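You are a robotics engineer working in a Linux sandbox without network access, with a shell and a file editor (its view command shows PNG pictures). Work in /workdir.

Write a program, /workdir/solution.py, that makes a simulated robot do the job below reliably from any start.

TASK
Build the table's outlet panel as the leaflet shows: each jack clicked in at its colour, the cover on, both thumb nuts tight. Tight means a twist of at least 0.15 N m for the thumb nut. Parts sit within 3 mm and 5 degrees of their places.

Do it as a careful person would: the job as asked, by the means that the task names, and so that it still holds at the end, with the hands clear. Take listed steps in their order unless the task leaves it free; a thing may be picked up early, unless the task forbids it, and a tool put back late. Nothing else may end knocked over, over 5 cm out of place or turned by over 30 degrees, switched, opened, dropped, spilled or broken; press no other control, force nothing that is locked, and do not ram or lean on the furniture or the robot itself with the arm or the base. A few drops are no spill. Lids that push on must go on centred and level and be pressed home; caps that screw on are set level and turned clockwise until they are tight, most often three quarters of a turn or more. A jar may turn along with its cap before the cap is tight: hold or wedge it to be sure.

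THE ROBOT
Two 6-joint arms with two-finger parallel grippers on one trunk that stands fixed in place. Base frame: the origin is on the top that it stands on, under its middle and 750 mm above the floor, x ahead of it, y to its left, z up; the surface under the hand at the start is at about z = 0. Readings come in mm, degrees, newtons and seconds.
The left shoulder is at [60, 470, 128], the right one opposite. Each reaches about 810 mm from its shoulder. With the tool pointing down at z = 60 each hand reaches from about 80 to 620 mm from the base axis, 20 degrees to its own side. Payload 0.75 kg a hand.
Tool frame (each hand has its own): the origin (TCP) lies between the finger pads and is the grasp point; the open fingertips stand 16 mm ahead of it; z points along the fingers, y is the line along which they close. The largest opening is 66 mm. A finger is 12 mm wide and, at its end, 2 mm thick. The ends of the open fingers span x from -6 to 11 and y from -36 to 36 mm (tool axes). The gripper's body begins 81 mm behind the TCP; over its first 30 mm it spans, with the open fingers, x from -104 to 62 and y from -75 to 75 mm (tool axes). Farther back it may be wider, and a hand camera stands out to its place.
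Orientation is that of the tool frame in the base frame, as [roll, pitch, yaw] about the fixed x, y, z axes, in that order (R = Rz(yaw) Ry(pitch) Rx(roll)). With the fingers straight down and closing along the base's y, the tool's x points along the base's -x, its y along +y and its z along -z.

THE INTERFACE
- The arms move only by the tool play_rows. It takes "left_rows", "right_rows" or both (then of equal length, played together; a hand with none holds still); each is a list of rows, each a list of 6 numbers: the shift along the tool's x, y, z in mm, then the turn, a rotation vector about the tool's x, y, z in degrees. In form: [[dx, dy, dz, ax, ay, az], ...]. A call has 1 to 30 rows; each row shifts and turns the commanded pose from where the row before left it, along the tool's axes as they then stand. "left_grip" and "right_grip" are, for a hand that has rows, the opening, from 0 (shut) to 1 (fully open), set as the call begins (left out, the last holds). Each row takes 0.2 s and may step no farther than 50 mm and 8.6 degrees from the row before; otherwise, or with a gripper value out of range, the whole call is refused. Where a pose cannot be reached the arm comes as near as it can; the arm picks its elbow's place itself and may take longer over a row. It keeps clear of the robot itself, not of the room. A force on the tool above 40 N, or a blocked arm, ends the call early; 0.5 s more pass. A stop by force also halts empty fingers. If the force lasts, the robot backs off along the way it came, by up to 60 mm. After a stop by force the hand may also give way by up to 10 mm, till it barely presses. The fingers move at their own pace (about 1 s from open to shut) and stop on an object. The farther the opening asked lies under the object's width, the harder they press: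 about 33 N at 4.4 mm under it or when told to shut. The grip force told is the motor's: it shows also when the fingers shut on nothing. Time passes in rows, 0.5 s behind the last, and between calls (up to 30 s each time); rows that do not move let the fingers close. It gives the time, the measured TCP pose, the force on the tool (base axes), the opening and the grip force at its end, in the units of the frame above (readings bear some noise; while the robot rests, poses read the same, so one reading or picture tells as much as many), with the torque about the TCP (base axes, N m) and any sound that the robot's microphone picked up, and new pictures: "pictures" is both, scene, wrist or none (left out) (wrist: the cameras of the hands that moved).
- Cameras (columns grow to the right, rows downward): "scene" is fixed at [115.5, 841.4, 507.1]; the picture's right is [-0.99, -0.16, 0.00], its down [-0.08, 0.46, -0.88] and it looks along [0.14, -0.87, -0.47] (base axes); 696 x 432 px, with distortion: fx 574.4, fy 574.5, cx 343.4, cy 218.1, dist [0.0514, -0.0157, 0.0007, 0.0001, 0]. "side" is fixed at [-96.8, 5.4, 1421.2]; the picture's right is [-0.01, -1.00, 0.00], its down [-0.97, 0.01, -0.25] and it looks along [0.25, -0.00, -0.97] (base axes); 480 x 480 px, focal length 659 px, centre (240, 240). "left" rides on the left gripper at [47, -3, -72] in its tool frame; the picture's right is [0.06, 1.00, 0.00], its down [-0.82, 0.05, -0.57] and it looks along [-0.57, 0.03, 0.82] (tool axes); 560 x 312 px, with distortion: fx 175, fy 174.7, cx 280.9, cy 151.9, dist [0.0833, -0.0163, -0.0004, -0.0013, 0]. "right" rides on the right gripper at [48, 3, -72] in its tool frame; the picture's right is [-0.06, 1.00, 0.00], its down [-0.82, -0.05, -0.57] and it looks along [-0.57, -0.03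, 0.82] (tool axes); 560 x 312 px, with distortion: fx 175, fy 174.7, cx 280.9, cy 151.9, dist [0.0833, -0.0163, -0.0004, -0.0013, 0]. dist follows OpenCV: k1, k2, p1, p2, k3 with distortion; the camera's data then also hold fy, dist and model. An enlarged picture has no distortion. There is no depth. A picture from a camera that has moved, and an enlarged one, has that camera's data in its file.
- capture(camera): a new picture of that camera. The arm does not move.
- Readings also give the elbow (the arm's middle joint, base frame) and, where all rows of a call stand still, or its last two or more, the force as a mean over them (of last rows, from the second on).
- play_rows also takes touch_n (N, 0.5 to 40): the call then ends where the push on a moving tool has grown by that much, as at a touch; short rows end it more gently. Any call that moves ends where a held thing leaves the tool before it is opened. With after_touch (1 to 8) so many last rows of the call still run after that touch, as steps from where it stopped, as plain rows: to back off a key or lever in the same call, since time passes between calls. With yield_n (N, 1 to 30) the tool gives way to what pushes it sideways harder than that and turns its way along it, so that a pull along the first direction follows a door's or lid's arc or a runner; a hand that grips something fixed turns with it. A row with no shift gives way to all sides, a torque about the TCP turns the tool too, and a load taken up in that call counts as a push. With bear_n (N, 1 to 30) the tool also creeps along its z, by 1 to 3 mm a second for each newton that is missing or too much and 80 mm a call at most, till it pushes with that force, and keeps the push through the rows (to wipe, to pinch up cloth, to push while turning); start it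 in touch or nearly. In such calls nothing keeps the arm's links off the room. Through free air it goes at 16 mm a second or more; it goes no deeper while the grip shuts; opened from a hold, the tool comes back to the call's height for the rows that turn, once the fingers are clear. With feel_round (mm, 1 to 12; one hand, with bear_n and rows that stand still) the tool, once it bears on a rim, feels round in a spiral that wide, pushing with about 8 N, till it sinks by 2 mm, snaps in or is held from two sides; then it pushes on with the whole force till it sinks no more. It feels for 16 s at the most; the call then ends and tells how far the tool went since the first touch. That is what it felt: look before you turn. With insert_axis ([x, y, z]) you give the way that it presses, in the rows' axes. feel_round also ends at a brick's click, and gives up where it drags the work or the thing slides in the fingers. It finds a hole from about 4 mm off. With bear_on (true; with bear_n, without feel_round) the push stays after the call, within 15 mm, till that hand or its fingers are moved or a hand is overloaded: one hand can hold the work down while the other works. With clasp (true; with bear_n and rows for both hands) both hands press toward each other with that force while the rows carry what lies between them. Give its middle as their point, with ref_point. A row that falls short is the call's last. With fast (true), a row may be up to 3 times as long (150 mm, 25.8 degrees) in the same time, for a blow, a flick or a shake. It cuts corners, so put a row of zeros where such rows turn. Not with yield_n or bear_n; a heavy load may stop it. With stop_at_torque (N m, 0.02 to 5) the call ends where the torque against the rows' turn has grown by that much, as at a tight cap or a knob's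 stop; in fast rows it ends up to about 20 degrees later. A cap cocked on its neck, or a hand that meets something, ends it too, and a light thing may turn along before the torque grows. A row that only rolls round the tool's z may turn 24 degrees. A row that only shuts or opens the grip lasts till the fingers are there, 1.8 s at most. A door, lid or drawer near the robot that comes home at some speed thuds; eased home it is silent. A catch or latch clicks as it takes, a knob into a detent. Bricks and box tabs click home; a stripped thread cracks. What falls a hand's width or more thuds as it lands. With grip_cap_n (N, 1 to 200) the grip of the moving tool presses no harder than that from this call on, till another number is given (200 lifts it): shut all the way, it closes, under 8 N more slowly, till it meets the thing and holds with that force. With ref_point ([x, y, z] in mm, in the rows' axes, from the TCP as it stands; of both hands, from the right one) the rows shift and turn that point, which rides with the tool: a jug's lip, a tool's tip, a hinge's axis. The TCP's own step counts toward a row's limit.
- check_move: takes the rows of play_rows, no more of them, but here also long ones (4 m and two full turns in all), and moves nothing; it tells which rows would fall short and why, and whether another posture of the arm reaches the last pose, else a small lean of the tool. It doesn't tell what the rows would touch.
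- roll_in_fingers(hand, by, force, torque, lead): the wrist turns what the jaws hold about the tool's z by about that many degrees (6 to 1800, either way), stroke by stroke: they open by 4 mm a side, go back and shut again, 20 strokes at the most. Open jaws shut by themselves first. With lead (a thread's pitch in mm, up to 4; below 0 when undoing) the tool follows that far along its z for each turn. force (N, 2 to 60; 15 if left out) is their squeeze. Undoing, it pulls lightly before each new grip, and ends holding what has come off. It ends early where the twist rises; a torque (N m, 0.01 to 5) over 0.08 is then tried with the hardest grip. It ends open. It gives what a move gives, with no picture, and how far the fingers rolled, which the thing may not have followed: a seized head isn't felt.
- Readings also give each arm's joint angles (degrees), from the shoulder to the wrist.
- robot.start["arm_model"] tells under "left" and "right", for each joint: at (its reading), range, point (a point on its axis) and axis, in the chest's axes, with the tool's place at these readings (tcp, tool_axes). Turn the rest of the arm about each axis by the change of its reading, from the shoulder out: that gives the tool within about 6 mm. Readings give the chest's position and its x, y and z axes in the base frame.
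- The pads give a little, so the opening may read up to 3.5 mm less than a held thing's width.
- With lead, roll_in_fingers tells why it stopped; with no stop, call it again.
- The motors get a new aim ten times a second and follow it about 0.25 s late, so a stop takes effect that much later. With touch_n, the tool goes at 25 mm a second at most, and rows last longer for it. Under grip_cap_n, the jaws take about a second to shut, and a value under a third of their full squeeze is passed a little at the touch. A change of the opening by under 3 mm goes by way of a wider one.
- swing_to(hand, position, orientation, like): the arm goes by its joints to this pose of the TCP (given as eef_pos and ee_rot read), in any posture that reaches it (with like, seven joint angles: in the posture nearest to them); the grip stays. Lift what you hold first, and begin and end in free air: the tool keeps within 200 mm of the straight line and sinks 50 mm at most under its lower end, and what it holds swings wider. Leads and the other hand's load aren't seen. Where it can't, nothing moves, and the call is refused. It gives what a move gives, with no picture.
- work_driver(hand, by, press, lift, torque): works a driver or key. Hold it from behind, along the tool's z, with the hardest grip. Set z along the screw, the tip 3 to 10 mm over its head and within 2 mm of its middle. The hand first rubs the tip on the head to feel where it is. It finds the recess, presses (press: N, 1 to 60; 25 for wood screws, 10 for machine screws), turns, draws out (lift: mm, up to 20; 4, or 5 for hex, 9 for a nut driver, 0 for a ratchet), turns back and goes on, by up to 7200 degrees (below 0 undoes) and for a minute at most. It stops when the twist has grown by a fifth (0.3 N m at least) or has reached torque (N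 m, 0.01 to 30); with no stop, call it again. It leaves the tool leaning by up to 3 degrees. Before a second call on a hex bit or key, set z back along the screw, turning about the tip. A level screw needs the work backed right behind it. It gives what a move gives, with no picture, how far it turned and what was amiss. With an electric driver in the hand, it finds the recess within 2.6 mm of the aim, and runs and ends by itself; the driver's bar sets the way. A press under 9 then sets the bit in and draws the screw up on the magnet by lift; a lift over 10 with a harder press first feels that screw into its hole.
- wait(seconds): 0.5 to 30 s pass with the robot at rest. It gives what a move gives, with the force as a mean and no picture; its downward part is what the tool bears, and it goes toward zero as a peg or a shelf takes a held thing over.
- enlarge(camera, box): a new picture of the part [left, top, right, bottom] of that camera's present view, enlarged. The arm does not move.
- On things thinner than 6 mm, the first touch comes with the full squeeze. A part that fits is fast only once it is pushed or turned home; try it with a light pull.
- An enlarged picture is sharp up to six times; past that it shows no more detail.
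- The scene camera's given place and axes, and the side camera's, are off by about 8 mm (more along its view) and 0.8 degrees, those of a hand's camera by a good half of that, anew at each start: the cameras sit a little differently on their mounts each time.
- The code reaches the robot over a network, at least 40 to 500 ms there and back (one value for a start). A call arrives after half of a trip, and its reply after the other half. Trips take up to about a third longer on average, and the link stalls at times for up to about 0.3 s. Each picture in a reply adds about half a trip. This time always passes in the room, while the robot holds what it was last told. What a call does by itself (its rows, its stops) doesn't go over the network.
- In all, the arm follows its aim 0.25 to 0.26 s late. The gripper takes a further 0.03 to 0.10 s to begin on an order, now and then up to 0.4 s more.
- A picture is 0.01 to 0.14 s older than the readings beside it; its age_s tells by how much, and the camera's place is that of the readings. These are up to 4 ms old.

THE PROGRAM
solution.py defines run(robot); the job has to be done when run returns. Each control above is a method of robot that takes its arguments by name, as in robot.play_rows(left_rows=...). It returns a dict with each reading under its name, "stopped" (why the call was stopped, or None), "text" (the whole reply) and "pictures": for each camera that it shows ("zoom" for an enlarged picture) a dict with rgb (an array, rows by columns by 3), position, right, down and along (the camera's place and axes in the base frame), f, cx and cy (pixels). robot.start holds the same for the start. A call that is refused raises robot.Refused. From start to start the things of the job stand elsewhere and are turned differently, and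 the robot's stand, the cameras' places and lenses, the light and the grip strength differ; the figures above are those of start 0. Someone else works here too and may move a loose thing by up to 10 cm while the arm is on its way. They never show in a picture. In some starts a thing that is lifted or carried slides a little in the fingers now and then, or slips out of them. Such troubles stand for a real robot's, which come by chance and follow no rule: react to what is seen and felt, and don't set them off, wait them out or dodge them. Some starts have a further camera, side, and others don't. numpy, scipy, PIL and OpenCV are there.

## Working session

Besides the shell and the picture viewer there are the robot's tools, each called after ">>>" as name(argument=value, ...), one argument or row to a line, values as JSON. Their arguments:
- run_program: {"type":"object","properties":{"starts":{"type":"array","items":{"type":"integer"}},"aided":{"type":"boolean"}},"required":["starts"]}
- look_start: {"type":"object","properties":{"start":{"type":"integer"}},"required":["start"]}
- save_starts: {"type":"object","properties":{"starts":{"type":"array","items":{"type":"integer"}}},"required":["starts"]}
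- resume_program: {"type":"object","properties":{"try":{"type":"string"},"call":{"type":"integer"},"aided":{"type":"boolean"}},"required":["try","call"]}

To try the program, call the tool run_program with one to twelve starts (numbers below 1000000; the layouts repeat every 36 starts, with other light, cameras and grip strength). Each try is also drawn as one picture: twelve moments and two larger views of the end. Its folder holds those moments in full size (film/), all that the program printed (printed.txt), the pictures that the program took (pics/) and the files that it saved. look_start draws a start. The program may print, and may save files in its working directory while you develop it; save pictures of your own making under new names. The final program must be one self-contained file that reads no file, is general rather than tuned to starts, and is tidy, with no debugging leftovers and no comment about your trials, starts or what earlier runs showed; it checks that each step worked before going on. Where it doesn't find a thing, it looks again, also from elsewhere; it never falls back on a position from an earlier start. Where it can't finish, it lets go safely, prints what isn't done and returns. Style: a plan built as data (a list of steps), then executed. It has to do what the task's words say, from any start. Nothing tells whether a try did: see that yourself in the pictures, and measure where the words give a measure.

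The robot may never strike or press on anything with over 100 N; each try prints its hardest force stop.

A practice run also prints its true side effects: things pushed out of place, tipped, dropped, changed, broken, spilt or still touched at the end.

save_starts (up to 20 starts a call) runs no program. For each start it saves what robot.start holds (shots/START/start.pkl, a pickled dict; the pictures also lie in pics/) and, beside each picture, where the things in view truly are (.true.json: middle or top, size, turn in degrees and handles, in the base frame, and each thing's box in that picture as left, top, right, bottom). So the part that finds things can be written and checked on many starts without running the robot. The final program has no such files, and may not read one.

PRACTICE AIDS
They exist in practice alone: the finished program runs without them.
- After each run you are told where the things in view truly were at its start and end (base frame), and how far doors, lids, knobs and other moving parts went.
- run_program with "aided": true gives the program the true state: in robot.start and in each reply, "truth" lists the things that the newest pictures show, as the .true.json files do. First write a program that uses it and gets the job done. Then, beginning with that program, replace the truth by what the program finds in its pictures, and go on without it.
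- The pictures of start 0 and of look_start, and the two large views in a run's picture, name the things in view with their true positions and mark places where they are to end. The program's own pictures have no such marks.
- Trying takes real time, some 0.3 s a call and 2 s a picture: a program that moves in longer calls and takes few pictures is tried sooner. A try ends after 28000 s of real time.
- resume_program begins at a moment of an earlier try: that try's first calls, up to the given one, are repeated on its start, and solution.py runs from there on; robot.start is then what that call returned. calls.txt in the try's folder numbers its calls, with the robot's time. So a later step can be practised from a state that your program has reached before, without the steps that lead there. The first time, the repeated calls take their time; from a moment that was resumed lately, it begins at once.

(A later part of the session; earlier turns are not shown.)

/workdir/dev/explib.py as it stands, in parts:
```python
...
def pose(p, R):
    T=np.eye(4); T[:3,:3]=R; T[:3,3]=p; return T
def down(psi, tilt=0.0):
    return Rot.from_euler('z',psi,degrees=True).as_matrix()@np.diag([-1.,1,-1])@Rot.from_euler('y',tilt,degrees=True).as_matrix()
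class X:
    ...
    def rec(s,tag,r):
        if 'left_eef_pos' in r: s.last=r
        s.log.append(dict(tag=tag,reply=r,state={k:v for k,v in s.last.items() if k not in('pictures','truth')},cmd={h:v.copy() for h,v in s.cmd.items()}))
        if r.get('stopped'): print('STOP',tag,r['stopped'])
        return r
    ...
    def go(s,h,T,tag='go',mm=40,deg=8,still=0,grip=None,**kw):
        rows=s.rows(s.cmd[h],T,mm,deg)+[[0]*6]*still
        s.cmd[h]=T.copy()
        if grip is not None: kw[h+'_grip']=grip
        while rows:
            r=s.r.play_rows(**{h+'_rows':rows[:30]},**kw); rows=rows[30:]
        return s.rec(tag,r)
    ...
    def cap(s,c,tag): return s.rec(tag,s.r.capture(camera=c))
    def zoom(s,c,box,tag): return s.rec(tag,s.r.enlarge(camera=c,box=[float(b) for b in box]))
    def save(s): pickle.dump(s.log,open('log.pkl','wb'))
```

```bash
cd /workdir; cat $(ls -d runs/* | tail -1)/printed.txt
```

```text
time_s: 2.2
left_eef_pos: [310.4, 168.4, 279.9]
left_ee_rot: [179.4, -0.8, 179.9]
left_force: [0.4, 0.0, 0.0]
left_ft_torque: [0.01, -0.07, 0.05]
left_opening: 65.9
left_grasp_force: 0.2
left_joint angles: [50.2, 8.3, 0.0, 69.6, 0.2, 103.1, 50.1]
left_elbow: [125.5, 393.9, 414.8]
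right_eef_pos: [299.7, -420.7, 249.3]
right_ee_rot: [179.5, -0.1, -180.0]
right_force: [8.0, 1.2, 4.1]
right_ft_torque: [-0.05, -0.37, 0.01]
right_opening: 66.1
right_grasp_force: 0.0
right_joint angles: [11.2, -21.5, 0.0, 107.7, 0.5, 93.8, 11.2]
right_elbow: [4.5, -479.7, 429.4]
right joints allow a turn about the tool's z of: [160.0, -180.0]
chest position: [0.0, 0.0, 127.8]
chest axes: [[1.0, 0.0, 0.0], [0.0, 1.0, 0.0], [0.0, 0.0, 1.0]]
[-0.8  1.9 -0.8 -0.   0.2  0.3]
[ 1.2 -0.3  5.3 -0.1  0.  -0.1]
time 10.838915348052979
0 1 0 11.0 [381.4, 79.5, 92.7] [-0.1 -0.5  2.7  0.   0.1 -0. ] [50.5, 32.5, 0.0, 68.4, 0.0, 79.2, -39.6] [-5.2, 5.3, 1.0]
0 1 1 11.8 [381.2, 79.7, 92.1] [-1.8 -0.3  2.1  0.1  0.1 -0.1] [50.5, 32.6, 0.0, 68.4, 0.0, 79.2, -39.6] [-7.6, 8.6, -0.7]
0 1 2 12.7 [381.7, 79.6, 90.8] [-2.8 -0.4  0.8  0.2  0.2 -0.1] [50.5, 32.7, 0.0, 68.3, 0.0, 79.2, -39.7] [-8.8, 10.7, -1.1]
0 1 3 13.5 [382.9, 78.7, 90.6] [-3.1 -1.3  0.6  0.1  0.2 -0.2] [50.4, 33.0, 0.0, 67.9, 0.0, 79.3, -39.8] [-11.1, 11.7, -2.0]
0 1 4 14.3 [385.6, 79.4, 90.2] [-1.9 -0.6  0.2  0.1  0.2 -0.1] [50.2, 33.3, 0.0, 67.5, 0.0, 79.4, -40.0] [-10.4, 12.8, -2.0]
0 1 5 15.2 [387.0, 79.7, 90.5] [-2.  -0.3  0.5  0.1  0.2 -0.1] [50.0, 33.4, 0.0, 67.2, 0.0, 79.6, -40.1] [-9.6, 12.1, -1.7]
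0 1 6 16.0 [388.5, 78.9, 90.6] [-2.  -1.1  0.6  0.2  0.2 -0.1] [50.0, 33.8, 0.0, 66.6, 0.0, 79.9, -40.2] [-11.0, 12.1, -3.3]
0 1 7 16.8 [389.6, 79.4, 90.6] [-2.4 -0.6  0.6  0.2  0.2 -0.1] [49.8, 33.9, 0.0, 66.3, 0.0, 80.0, -40.3] [-11.4, 11.8, -1.8]
0 1 8 17.7 [392.4, 80.1, 90.8] [-1.1  0.1  0.8  0.1  0.2 -0.1] [49.5, 34.2, 0.0, 65.9, 0.0, 80.2, -40.6] [-10.7, 12.1, -3.3]
0 1 9 18.5 [393.2, 79.2, 90.1] [-1.8 -0.8  0.1  0.1  0.1 -0.1] [49.5, 34.4, 0.0, 65.5, 0.0, 80.2, -40.6] [-11.6, 11.3, -2.5]
0 -1 0 19.3 [393.5, 79.3, 90.3] [ 0.  -0.7  0.3  0.1  0.1 -0.1] [49.5, 34.5, 0.0, 65.5, 0.0, 80.3, -40.7] [-6.2, 8.0, -2.1]
0 -1 1 20.3 [393.5, 79.4, 90.3] [ 1.5 -0.6  0.3  0.1  0.2 -0.1] [49.5, 34.5, 0.0, 65.5, 0.0, 80.3, -40.7] [4.0, -4.0, 3.0]
0 -1 2 21.2 [392.5, 80.4, 88.5] [ 2.   0.4 -1.5  0.4  0.3  0. ] [49.5, 34.4, 0.0, 65.8, 0.0, 80.3, -40.5] [6.7, -7.3, 2.4]
0 -1 3 22.0 [390.3, 80.9, 85.5] [ 1.3  0.9 -4.5  0.6  0.6  0. ] [49.7, 34.4, 0.0, 66.4, 0.0, 80.0, -40.4] [8.5, -10.9, 2.2]
0 -1 4 22.8 [388.4, 80.4, 82.8] [ 0.9  0.4 -7.2  0.7  0.6  0.1] [49.9, 34.4, 0.0, 67.0, 0.0, 79.6, -40.0] [11.0, -12.0, 1.0]
0 -1 5 23.7 [387.2, 80.3, 82.1] [ 1.2  0.3 -7.9  0.8  0.7  0.1] [50.0, 34.4, 0.0, 67.2, 0.0, 79.5, -39.9] [11.7, -13.8, 0.7]
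0 -1 6 24.5 [385.7, 81.3, 79.3] [  1.2    1.3  -10.7    1.     0.9    0.11] [50.0, 34.4, 0.0, 67.8, 0.0, 79.2, -39.9] [13.1, -14.9, -0.5]
0 -1 7 25.4 [383.9, 81.1, 78.7] [  0.9    1.1  -11.3    1.     0.9    0.11] [50.2, 34.2, 0.0, 68.2, 0.0, 79.0, -39.7] [11.9, -14.2, -1.3]
0 -1 8 26.2 [383.1, 81.1, 78.9] [  1.6    1.1  -11.1    1.     0.9    0.11] [50.3, 34.0, 0.0, 68.4, 0.0, 78.9, -39.7] [12.8, -15.3, -0.1]
0 -1 9 27.1 [380.6, 81.0, 79.6] [  0.6    1.   -10.4    1.     0.8    0.11] [50.5, 33.7, 0.0, 68.9, 0.0, 78.7, -39.4] [13.7, -15.1, -0.3]
1 1 0 27.9 [380.1, 81.4, 79.3] [  0.1   -0.1  -10.7    1.     0.8    0.11] [50.5, 33.5, 0.0, 69.2, 0.0, 78.5, -39.4] [13.0, -14.3, 0.2]
1 1 1 28.7 [379.3, 82.4, 80.0] [ -0.7   -0.6  -10.     1.     0.8    0.11] [50.5, 33.3, 0.0, 69.6, 0.0, 78.5, -39.5] [12.8, -15.5, -1.1]
1 1 2 29.6 [378.6, 83.5, 79.9] [ -1.4   -1.   -10.1    1.     0.8   -0.09] [50.5, 32.9, 0.0, 70.1, 0.0, 78.3, -39.6] [11.8, -15.0, 0.4]
1 1 3 30.4 [378.3, 84.2, 79.8] [ -1.7   -1.8  -10.2    1.     0.8   -0.09] [50.5, 32.8, 0.0, 70.4, 0.0, 78.2, -39.6] [12.1, -16.1, -0.6]
1 1 4 31.3 [378.1, 85.5, 80.0] [ -1.9   -2.   -10.     1.     0.8    0.01] [50.4, 32.6, 0.0, 70.7, 0.0, 78.0, -39.7] [12.6, -14.9, -0.6]
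1 1 5 32.2 [378.7, 87.2, 80.1] [-1.3  -1.8  -9.9   1.    0.8   0.01] [50.2, 32.4, 0.0, 71.1, 0.0, 77.9, -39.8] [12.6, -15.1, -1.2]
1 1 6 33.0 [378.0, 88.7, 79.9] [ -2.    -1.8  -10.1    1.     0.9    0.01] [50.2, 32.0, 0.0, 71.7, 0.0, 77.6, -39.9] [11.1, -15.2, -1.5]
1 1 7 33.9 [378.8, 91.1, 80.0] [ -1.2   -0.9  -10.     1.     0.8    0.01] [49.9, 31.8, 0.0, 72.1, 0.0, 77.5, -40.1] [11.4, -15.9, 0.4]
1 1 8 34.7 [378.5, 91.6, 80.3] [-1.5  -1.9  -9.7   1.    0.8   0.01] [49.9, 31.6, 0.0, 72.3, 0.0, 77.4, -40.1] [12.1, -15.1, -1.2]
1 1 9 35.6 [378.4, 92.8, 80.1] [-1.6  -2.2  -9.9   0.9   0.8   0.01] [49.8, 31.4, 0.0, 72.8, 0.0, 77.0, -40.2] [12.2, -13.3, -0.3]
1 -1 0 36.4 [378.4, 92.8, 80.3] [-1.6  -0.7  -9.7   0.9   0.8   0.01] [49.8, 31.3, 0.0, 72.9, 0.0, 77.0, -40.2] [3.2, -4.3, -4.7]
1 -1 1 37.2 [378.5, 92.7, 80.6] [-1.5   0.7  -9.4   0.9   0.7   0.01] [49.8, 31.3, 0.0, 72.8, 0.0, 77.0, -40.2] [-1.9, 2.7, -5.8]
1 -1 2 38.1 [378.8, 92.4, 81.3] [-1.2  1.9 -8.7  0.8  0.6  0.1] [49.8, 31.3, 0.0, 72.7, 0.0, 77.1, -40.2] [-2.6, 4.0, -5.2]
1 -1 3 38.9 [380.0, 91.2, 84.4] [ 0.   2.2 -5.6  0.6  0.5  0.1] [49.8, 31.3, 0.0, 72.1, 0.0, 77.4, -40.1] [-4.4, 5.4, -5.0]
1 -1 4 39.8 [380.3, 90.2, 85.8] [ 0.3  2.7 -4.2  0.4  0.3  0.2] [49.9, 31.3, 0.0, 71.8, 0.0, 77.5, -40.0] [-5.7, 8.5, -3.1]
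1 -1 5 40.6 [379.6, 87.6, 88.2] [-0.4  1.6 -1.8  0.2  0.2  0.1] [50.1, 31.3, 0.0, 71.4, 0.0, 77.7, -39.8] [-8.0, 8.9, -2.5]
1 -1 6 41.5 [380.2, 86.0, 91.0] [ 0.2  1.5  1.  -0.   0.   0.1] [50.2, 31.3, 0.0, 70.7, 0.0, 78.0, -39.7] [-9.8, 11.5, -1.7]
1 -1 7 42.4 [379.7, 84.5, 90.6] [-0.3  1.5  0.6 -0.   0.   0.1] [50.3, 31.5, 0.0, 70.6, 0.0, 78.0, -39.6] [-10.9, 11.7, -2.6]
1 -1 8 43.2 [380.1, 83.6, 90.9] [ 0.1  2.1  0.9 -0.   0.   0.1] [50.4, 31.7, 0.0, 70.1, 0.0, 78.2, -39.6] [-10.1, 12.2, -2.0]
1 -1 9 44.1 [380.9, 81.5, 90.4] [ 0.9  1.5  0.4 -0.   0.   0.1] [50.5, 32.1, 0.0, 69.5, 0.0, 78.4, -39.5] [-10.5, 12.0, -2.7]
2 1 0 45.0 [380.1, 81.1, 90.7] [ 0.1  1.1 -0.8  0.1  0.   0.1] [50.5, 32.2, 0.0, 69.4, 0.0, 78.6, -39.4] [-9.2, 11.0, -2.9]
2 1 1 45.8 [380.7, 80.7, 92.3] [ 0.7  0.7 -0.7 -0.   0.   0.1] [50.5, 32.2, 0.0, 69.0, 0.0, 78.9, -39.4] [-9.0, 11.7, -2.6]
2 1 2 46.6 [380.4, 81.0, 92.6] [ 0.4  1.  -1.9  0.2  0.1  0.1] [50.5, 32.2, 0.0, 69.0, 0.0, 79.1, -39.4] [-8.4, 10.6, -2.5]
2 1 3 47.5 [379.7, 80.8, 93.7] [-0.3  0.8 -2.3  0.2  0.2  0.1] [50.6, 32.2, 0.0, 68.7, 0.0, 79.4, -39.4] [-7.5, 9.6, -2.9]
2 1 4 48.4 [379.8, 80.8, 94.5] [-0.2  0.8 -3.   0.3  0.2  0.1] [50.6, 32.2, 0.0, 68.6, 0.0, 79.6, -39.4] [-6.8, 10.1, -3.9]
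2 1 5 49.2 [379.5, 80.8, 95.4] [-0.5  0.8 -3.6  0.3  0.2  0.1] [50.6, 32.2, 0.0, 68.4, 0.0, 79.9, -39.4] [-7.3, 9.8, -3.3]
2 1 6 50.0 [379.7, 80.5, 96.9] [-0.3  0.5 -3.6  0.4  0.3  0.1] [50.6, 32.2, 0.0, 68.1, 0.0, 80.2, -39.4] [-8.7, 8.8, -3.7]
2 1 7 50.9 [379.6, 80.7, 97.0] [-0.4  0.7 -5.   0.4  0.3  0.1] [50.6, 32.2, 0.0, 68.0, 0.0, 80.3, -39.4] [-4.5, 5.8, -4.1]
2 1 8 51.8 [379.6, 81.0, 98.0] [-0.4  1.  -5.5  0.5  0.4  0.1] [50.6, 32.2, 0.0, 67.9, 0.0, 80.5, -39.4] [-6.3, 7.2, -4.4]
2 1 9 52.6 [379.7, 81.0, 98.9] [-0.3  1.  -6.1  0.5  0.4  0.1] [50.6, 32.2, 0.0, 67.7, -0.1, 80.8, -39.4] [-4.7, 7.0, -5.1]
2 -1 0 53.4 [379.8, 80.5, 99.8] [-0.2  0.5 -3.7  0.4  0.3  0.1] [50.6, 32.2, 0.0, 67.5, -0.1, 80.8, -39.4] [-6.4, 8.7, -4.3]
2 -1 1 54.3 [379.8, 80.4, 99.9] [-0.2  0.4 -2.1  0.4  0.3  0.1] [50.6, 32.2, 0.0, 67.5, -0.1, 80.8, -39.4] [-1.3, 1.8, 1.2]
2 -1 2 55.1 [380.2, 79.7, 99.9] [ 0.2 -0.3 -0.6  0.2  0.2  0. ] [50.6, 32.2, 0.0, 67.5, -0.1, 80.6, -39.4] [3.3, -3.6, 2.4]
2 -1 3 56.0 [380.8, 79.0, 99.4] [ 0.8 -1.   0.4  0.  -0.  -0. ] [50.6, 32.2, 0.0, 67.6, -0.1, 80.3, -39.4] [4.9, -5.0, 4.2]
2 -1 4 56.9 [380.9, 78.9, 98.9] [ 0.9 -1.1  1.4  0.  -0.  -0. ] [50.6, 32.2, 0.0, 67.7, -0.1, 80.2, -39.4] [1.6, -2.2, 3.3]
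2 -1 5 57.7 [380.6, 79.3, 97.0] [ 0.6 -0.7  1.   0.  -0.  -0. ] [50.6, 32.2, 0.0, 68.0, -0.1, 79.8, -39.4] [4.2, -5.0, 4.4]
2 -1 6 58.5 [380.3, 79.7, 95.8] [ 0.3 -0.3  1.3  0.1 -0.  -0. ] [50.6, 32.2, 0.0, 68.3, -0.1, 79.6, -39.4] [2.9, -4.0, 2.7]
2 -1 7 59.4 [380.6, 79.4, 95.4] [ 0.6 -0.6  2.4  0.  -0.  -0. ] [50.6, 32.2, 0.0, 68.3, -0.1, 79.4, -39.4] [3.5, -4.4, 4.2]
2 -1 8 60.3 [380.6, 79.3, 93.8] [ 0.6 -0.7  2.3 -0.1 -0.1  0. ] [50.6, 32.2, 0.0, 68.6, -0.1, 79.0, -39.4] [2.9, -2.8, 4.1]
2 -1 9 61.1 [380.6, 79.2, 93.0] [ 0.6 -0.8  3.  -0.1 -0.1  0. ] [50.7, 32.2, 0.0, 68.7, -0.1, 78.9, -39.4] [3.6, -3.4, 4.6]
time 39.48108172416687
```

```bash
cd /workdir; cat > dev/viewlib.py <<'EOF'
import pickle, glob, numpy as np, cv2
from PIL import Image
def lastrun(k=-1): return sorted(glob.glob('/workdir/runs/*'))[k]
def load(run): return pickle.load(open(run+'/log.pkl','rb'))
def pics(L):
    out=[]
    for e in L:
        for c,p in (e['reply'].get('pictures') or {}).items(): out.append((e['tag'],c,p,e))
    return out
def sheet(ims,cols,path='/tmp/a.png',scale=1.0,gamma=0.7,labels=None):
    ims=[cv2.resize(np.ascontiguousarray(i),None,fx=scale,fy=scale,interpolation=cv2.INTER_CUBIC if scale>1 else cv2.INTER_AREA) for i in ims]
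    h=max(i.shape[0] for i in ims); w=max(i.shape[1] for i in ims)
    rows=(len(ims)+cols-1)//cols
    W=np.zeros((rows*h,cols*w,3),np.uint8)
    for k,i in enumerate(ims):
        i=(255*(i/255.)**gamma).astype(np.uint8)
        if labels: cv2.putText(i,str(labels[k]),(4,14),0,0.45,(255,255,0),1)
        W[(k//cols)*h:(k//cols)*h+i.shape[0],(k%cols)*w:(k%cols)*w+i.shape[1]]=i
    Image.fromarray(W).save(path)
EOF
cd dev; python3 -c "
from viewlib import *
P=pics(load(lastrun()))
print([(t,c) for t,c,p,e in P])
sheet([p['rgb'] for t,c,p,e in P[:5]],3,'/tmp/a.png',1.2)
sheet([p['rgb'] for t,c,p,e in P[5:]],2,'/tmp/b.png',1.5)
"
```

```text
[('side0', 'zoom'), ('side1', 'zoom'), ('side2', 'zoom'), ('sidec0', 'zoom'), ('sidec1', 'zoom'), ('surveyL', 'left'), ('surveyR', 'right'), ('hoverL', 'left'), ('hoverLz', 'zoom')]
```

View /tmp/a.png

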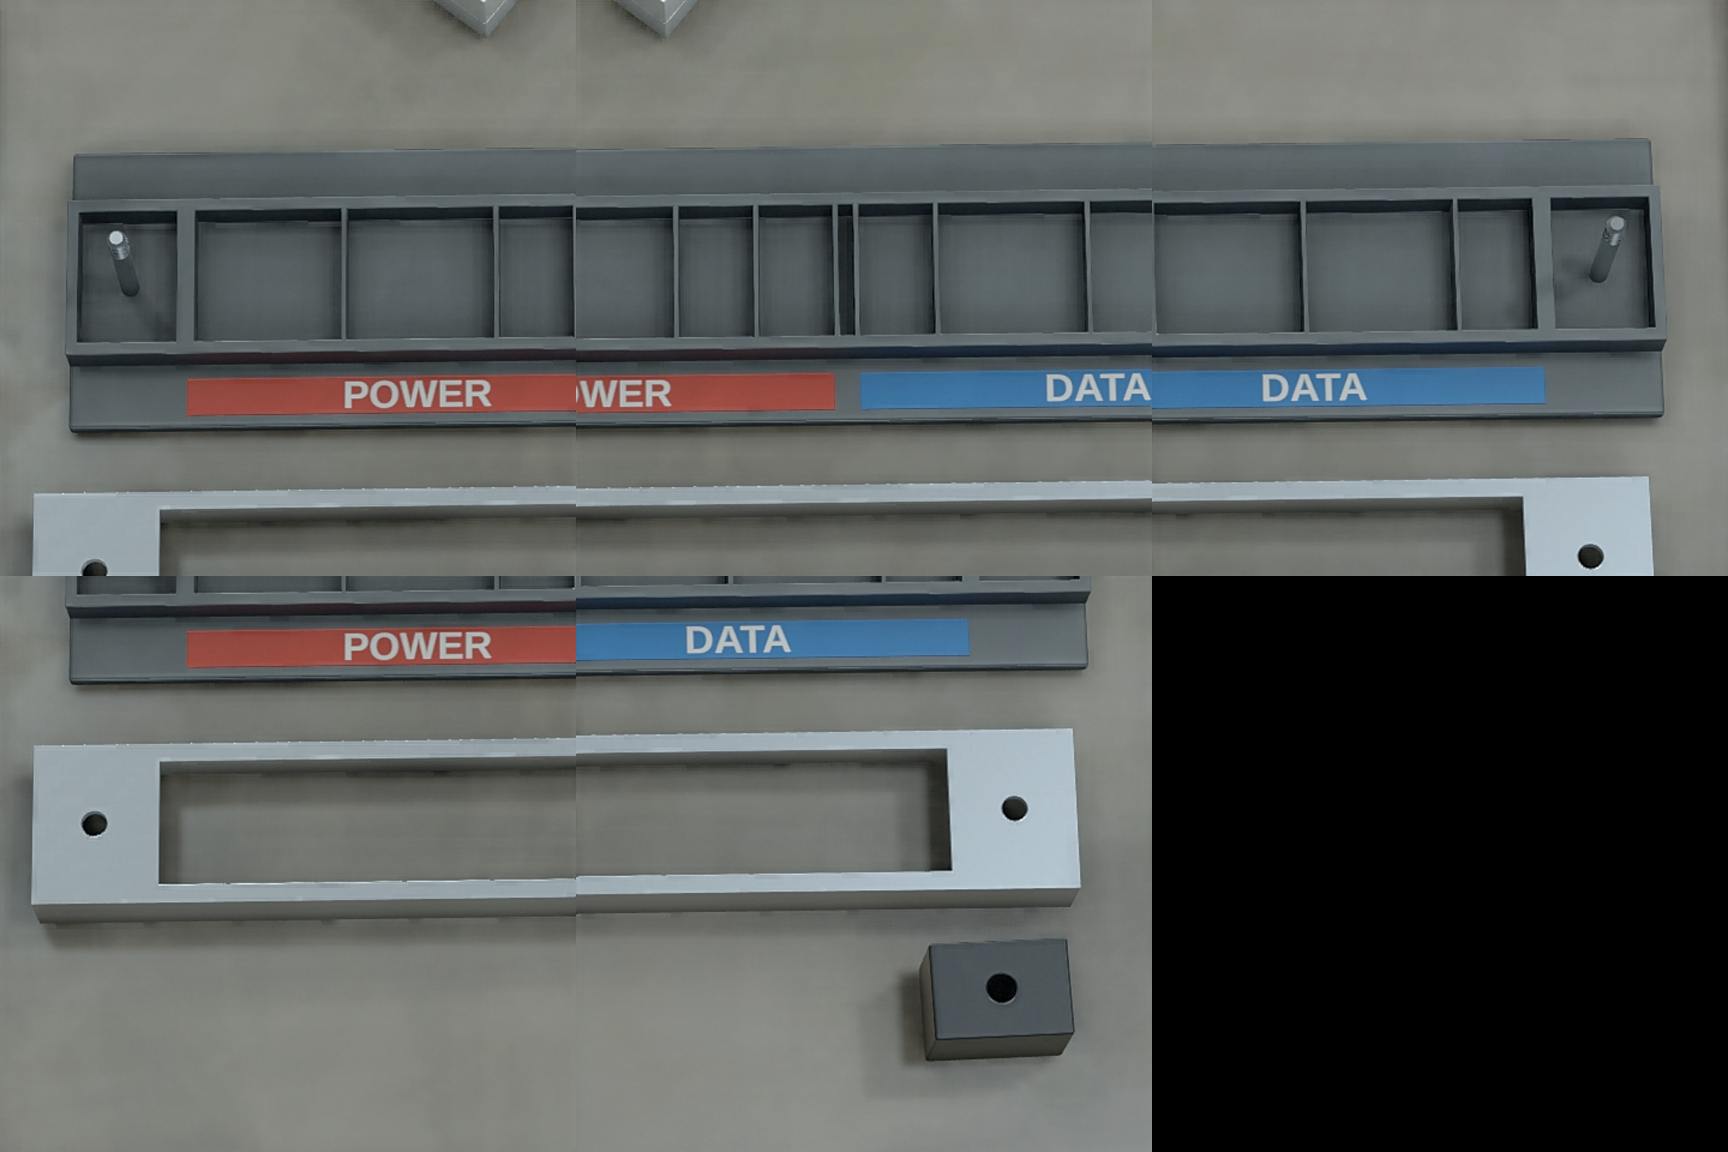

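View /tmp/b.png

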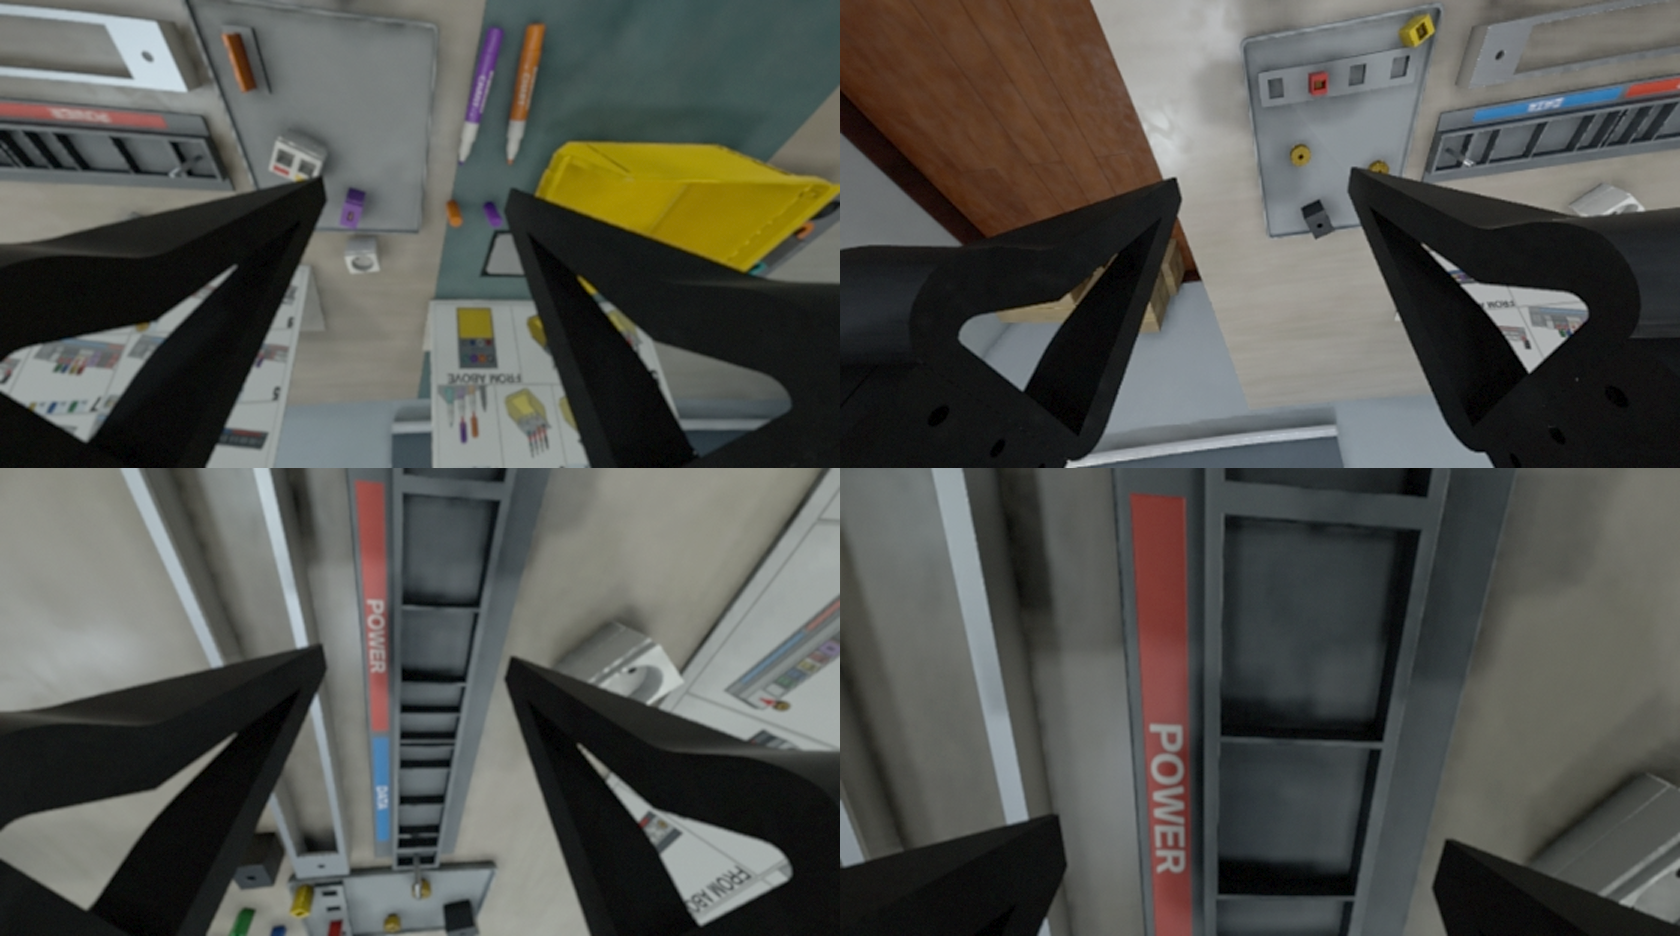

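```bash
cd /workdir/dev; cat > e2.py <<'EOF'
def run(robot):
    np.set_printoptions(suppress=True,linewidth=200)
    x=X(robot)
    parts={'mains':(543,322,18),'wcar':(387,261,23),'video':(452,313,23),'bcar':(139,112,18),'fuse':(163,190,18),'blank':(218,239,18),'charger':(222,321,18),'barrier':(300,230,21),'end':(245,-172,16),'jr':(300,-351,18),'jy':(272,-262,18),'jb':(217,-386,13),'nut':(372,-355,10),'stud':(400,148,30),'cend':(303,150,12)}
    def proj(p,P):
        d=np.array(P)-p['position']; z=d@p['along']; return p['cx']+p['f']*(d@p['right'])/z,p['cy']+p['f']*(d@p['down'])/z
    sc=robot.start['pictures']['scene']
    for n in ('mains','wcar','video','bcar','fuse','blank','charger','barrier','stud'):
        u,v=proj(sc,parts[n]); x.zoom('scene',[u-58,v-36,u+58,v+36],'sc_'+n)
    for n,P in parts.items():
        h='left' if P[1]>0 else 'right'
        yaw={'mains':-81+90,'wcar':64-90,'video':-106+90,'bcar':36-90,'fuse':130-180,'blank':-10,'charger':55-90,'barrier':0,'end':0,'jr':0,'jy':33,'jb':5,'nut':0,'stud':-90,'cend':-90}[n]
        R=down(yaw)
        T=pose(np.array([P[0],P[1],0.])+[0,0,150]-R[:,0]*(-8),R)
        x.go(h,T)
        T[2,3]=P[2]+62+(15 if n=='stud' else 0)
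        x.go(h,T,still=2)
        x.zoom(h,[280-112,20,280+112,145],'w_'+n)
        T[2,3]=150; x.go(h,T)
    x.go('right',pose([300,-420,250],down(0)))
    rng=np.random.default_rng(0)
    for h,s in (('left',1),('right',-1)):
        for i in range(14):
            psi=rng.choice([-90*s,-90*s,90*s,0,0,-45*s,45*s])
            T=pose([rng.uniform(330,410) if abs(psi)>80 else rng.uniform(330,400),s*rng.uniform(20,170),rng.uniform(100,220)],down(psi,rng.uniform(-10,15)))
            x.go(h,T,still=2); x.cap(h,'cal')
        x.go(h,pose([300,420*s,250],down(0)))
    x.save()
EOF
cat explib.py e2.py > ../solution.py
```

```text
(no output)
```

>>> run_program(
  starts=[0],
)

```text
start 0: the program ran to its end; ended at 163 s after 128 calls; force stops 0; side effects: none; picture: runs/005_start0/film.png
truly, at the start (base frame, mm): outlet chassis middle [400.0, -20.0, 27.0], turned -90.0 degrees; mains module middle [543.0, 322.0, 18.0], turned -81.0 degrees; jack carrier middle [387.0, 261.0, 23.0], turned 64.0 degrees; video module middle [452.0, 313.0, 23.0], turned -106.0 degrees; jack carrier middle [139.0, 112.0, 18.0], turned 36.0 degrees; fuse module middle [163.0, 190.0, 18.0], turned 130.0 degrees; mains module middle [515.0, 40.0, 18.0], turned -129.0 degrees; blank module middle [218.0, 239.0, 18.0], turned -10.0 degrees; charger module middle [222.0, 321.0, 18.0], turned 55.0 degrees; barrier middle [300.0, 230.0, 21.0], turned -90.0 degrees; end block middle [245.0, -172.0, 16.0], turned 2.0 degrees; end block middle [470.0, -350.0, 21.0], turned -68.0 degrees; outlet cover middle [303.0, -12.0, 12.0], turned -90.0 degrees; data jack middle [300.0, -351.0, 18.0], turned -90.0 degrees; data jack middle [272.0, -262.0, 18.0], turned -147.0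 degrees; data jack middle [217.0, -386.0, 13.0], turned 95.0 degrees
truly, at the end (base frame, mm): outlet chassis middle [400.0, -20.0, 27.0], turned -90.0 degrees; mains module middle [543.0, 322.0, 18.0], turned -81.0 degrees; jack carrier middle [387.0, 261.0, 23.0], turned 64.0 degrees; video module middle [452.0, 313.0, 23.0], turned -106.0 degrees; jack carrier middle [139.0, 112.0, 18.0], turned 36.0 degrees; fuse module middle [163.0, 190.0, 18.0], turned 130.0 degrees; mains module middle [515.0, 40.0, 18.0], turned -129.0 degrees; blank module middle [218.0, 239.0, 18.0], turned -10.0 degrees; charger module middle [222.0, 321.0, 18.0], turned 55.0 degrees; barrier middle [300.0, 230.0, 21.0], turned -90.0 degrees; end block middle [245.0, -172.0, 16.0], turned 2.0 degrees; end block middle [470.0, -350.0, 21.0], turned -68.0 degrees; outlet cover middle [303.0, -12.0, 12.0], turned -90.0 degrees; data jack middle [300.0, -351.0, 18.0], turned -90.0 degrees; data jack middle [272.0, -262.0, 18.0], turned -147.0 degrees; data jack middle [217.0, -386.0, 13.0], turned 95.0 degrees
```

```bash
cd /workdir/dev; python3 -c "
from viewlib import *
P=pics(load(lastrun()))
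A=[q for q in P if q[0].startswith('sc_')]
sheet([q[2]['rgb'] for q in A],3,'/tmp/a.png',0.9,labels=[q[0] for q in A])
A=[q for q in P if q[0].startswith('w_')]
sheet([q[2]['rgb'] for q in A],3,'/tmp/b.png',1,labels=[q[0] for q in A])
"
```

```text
(no output)
```

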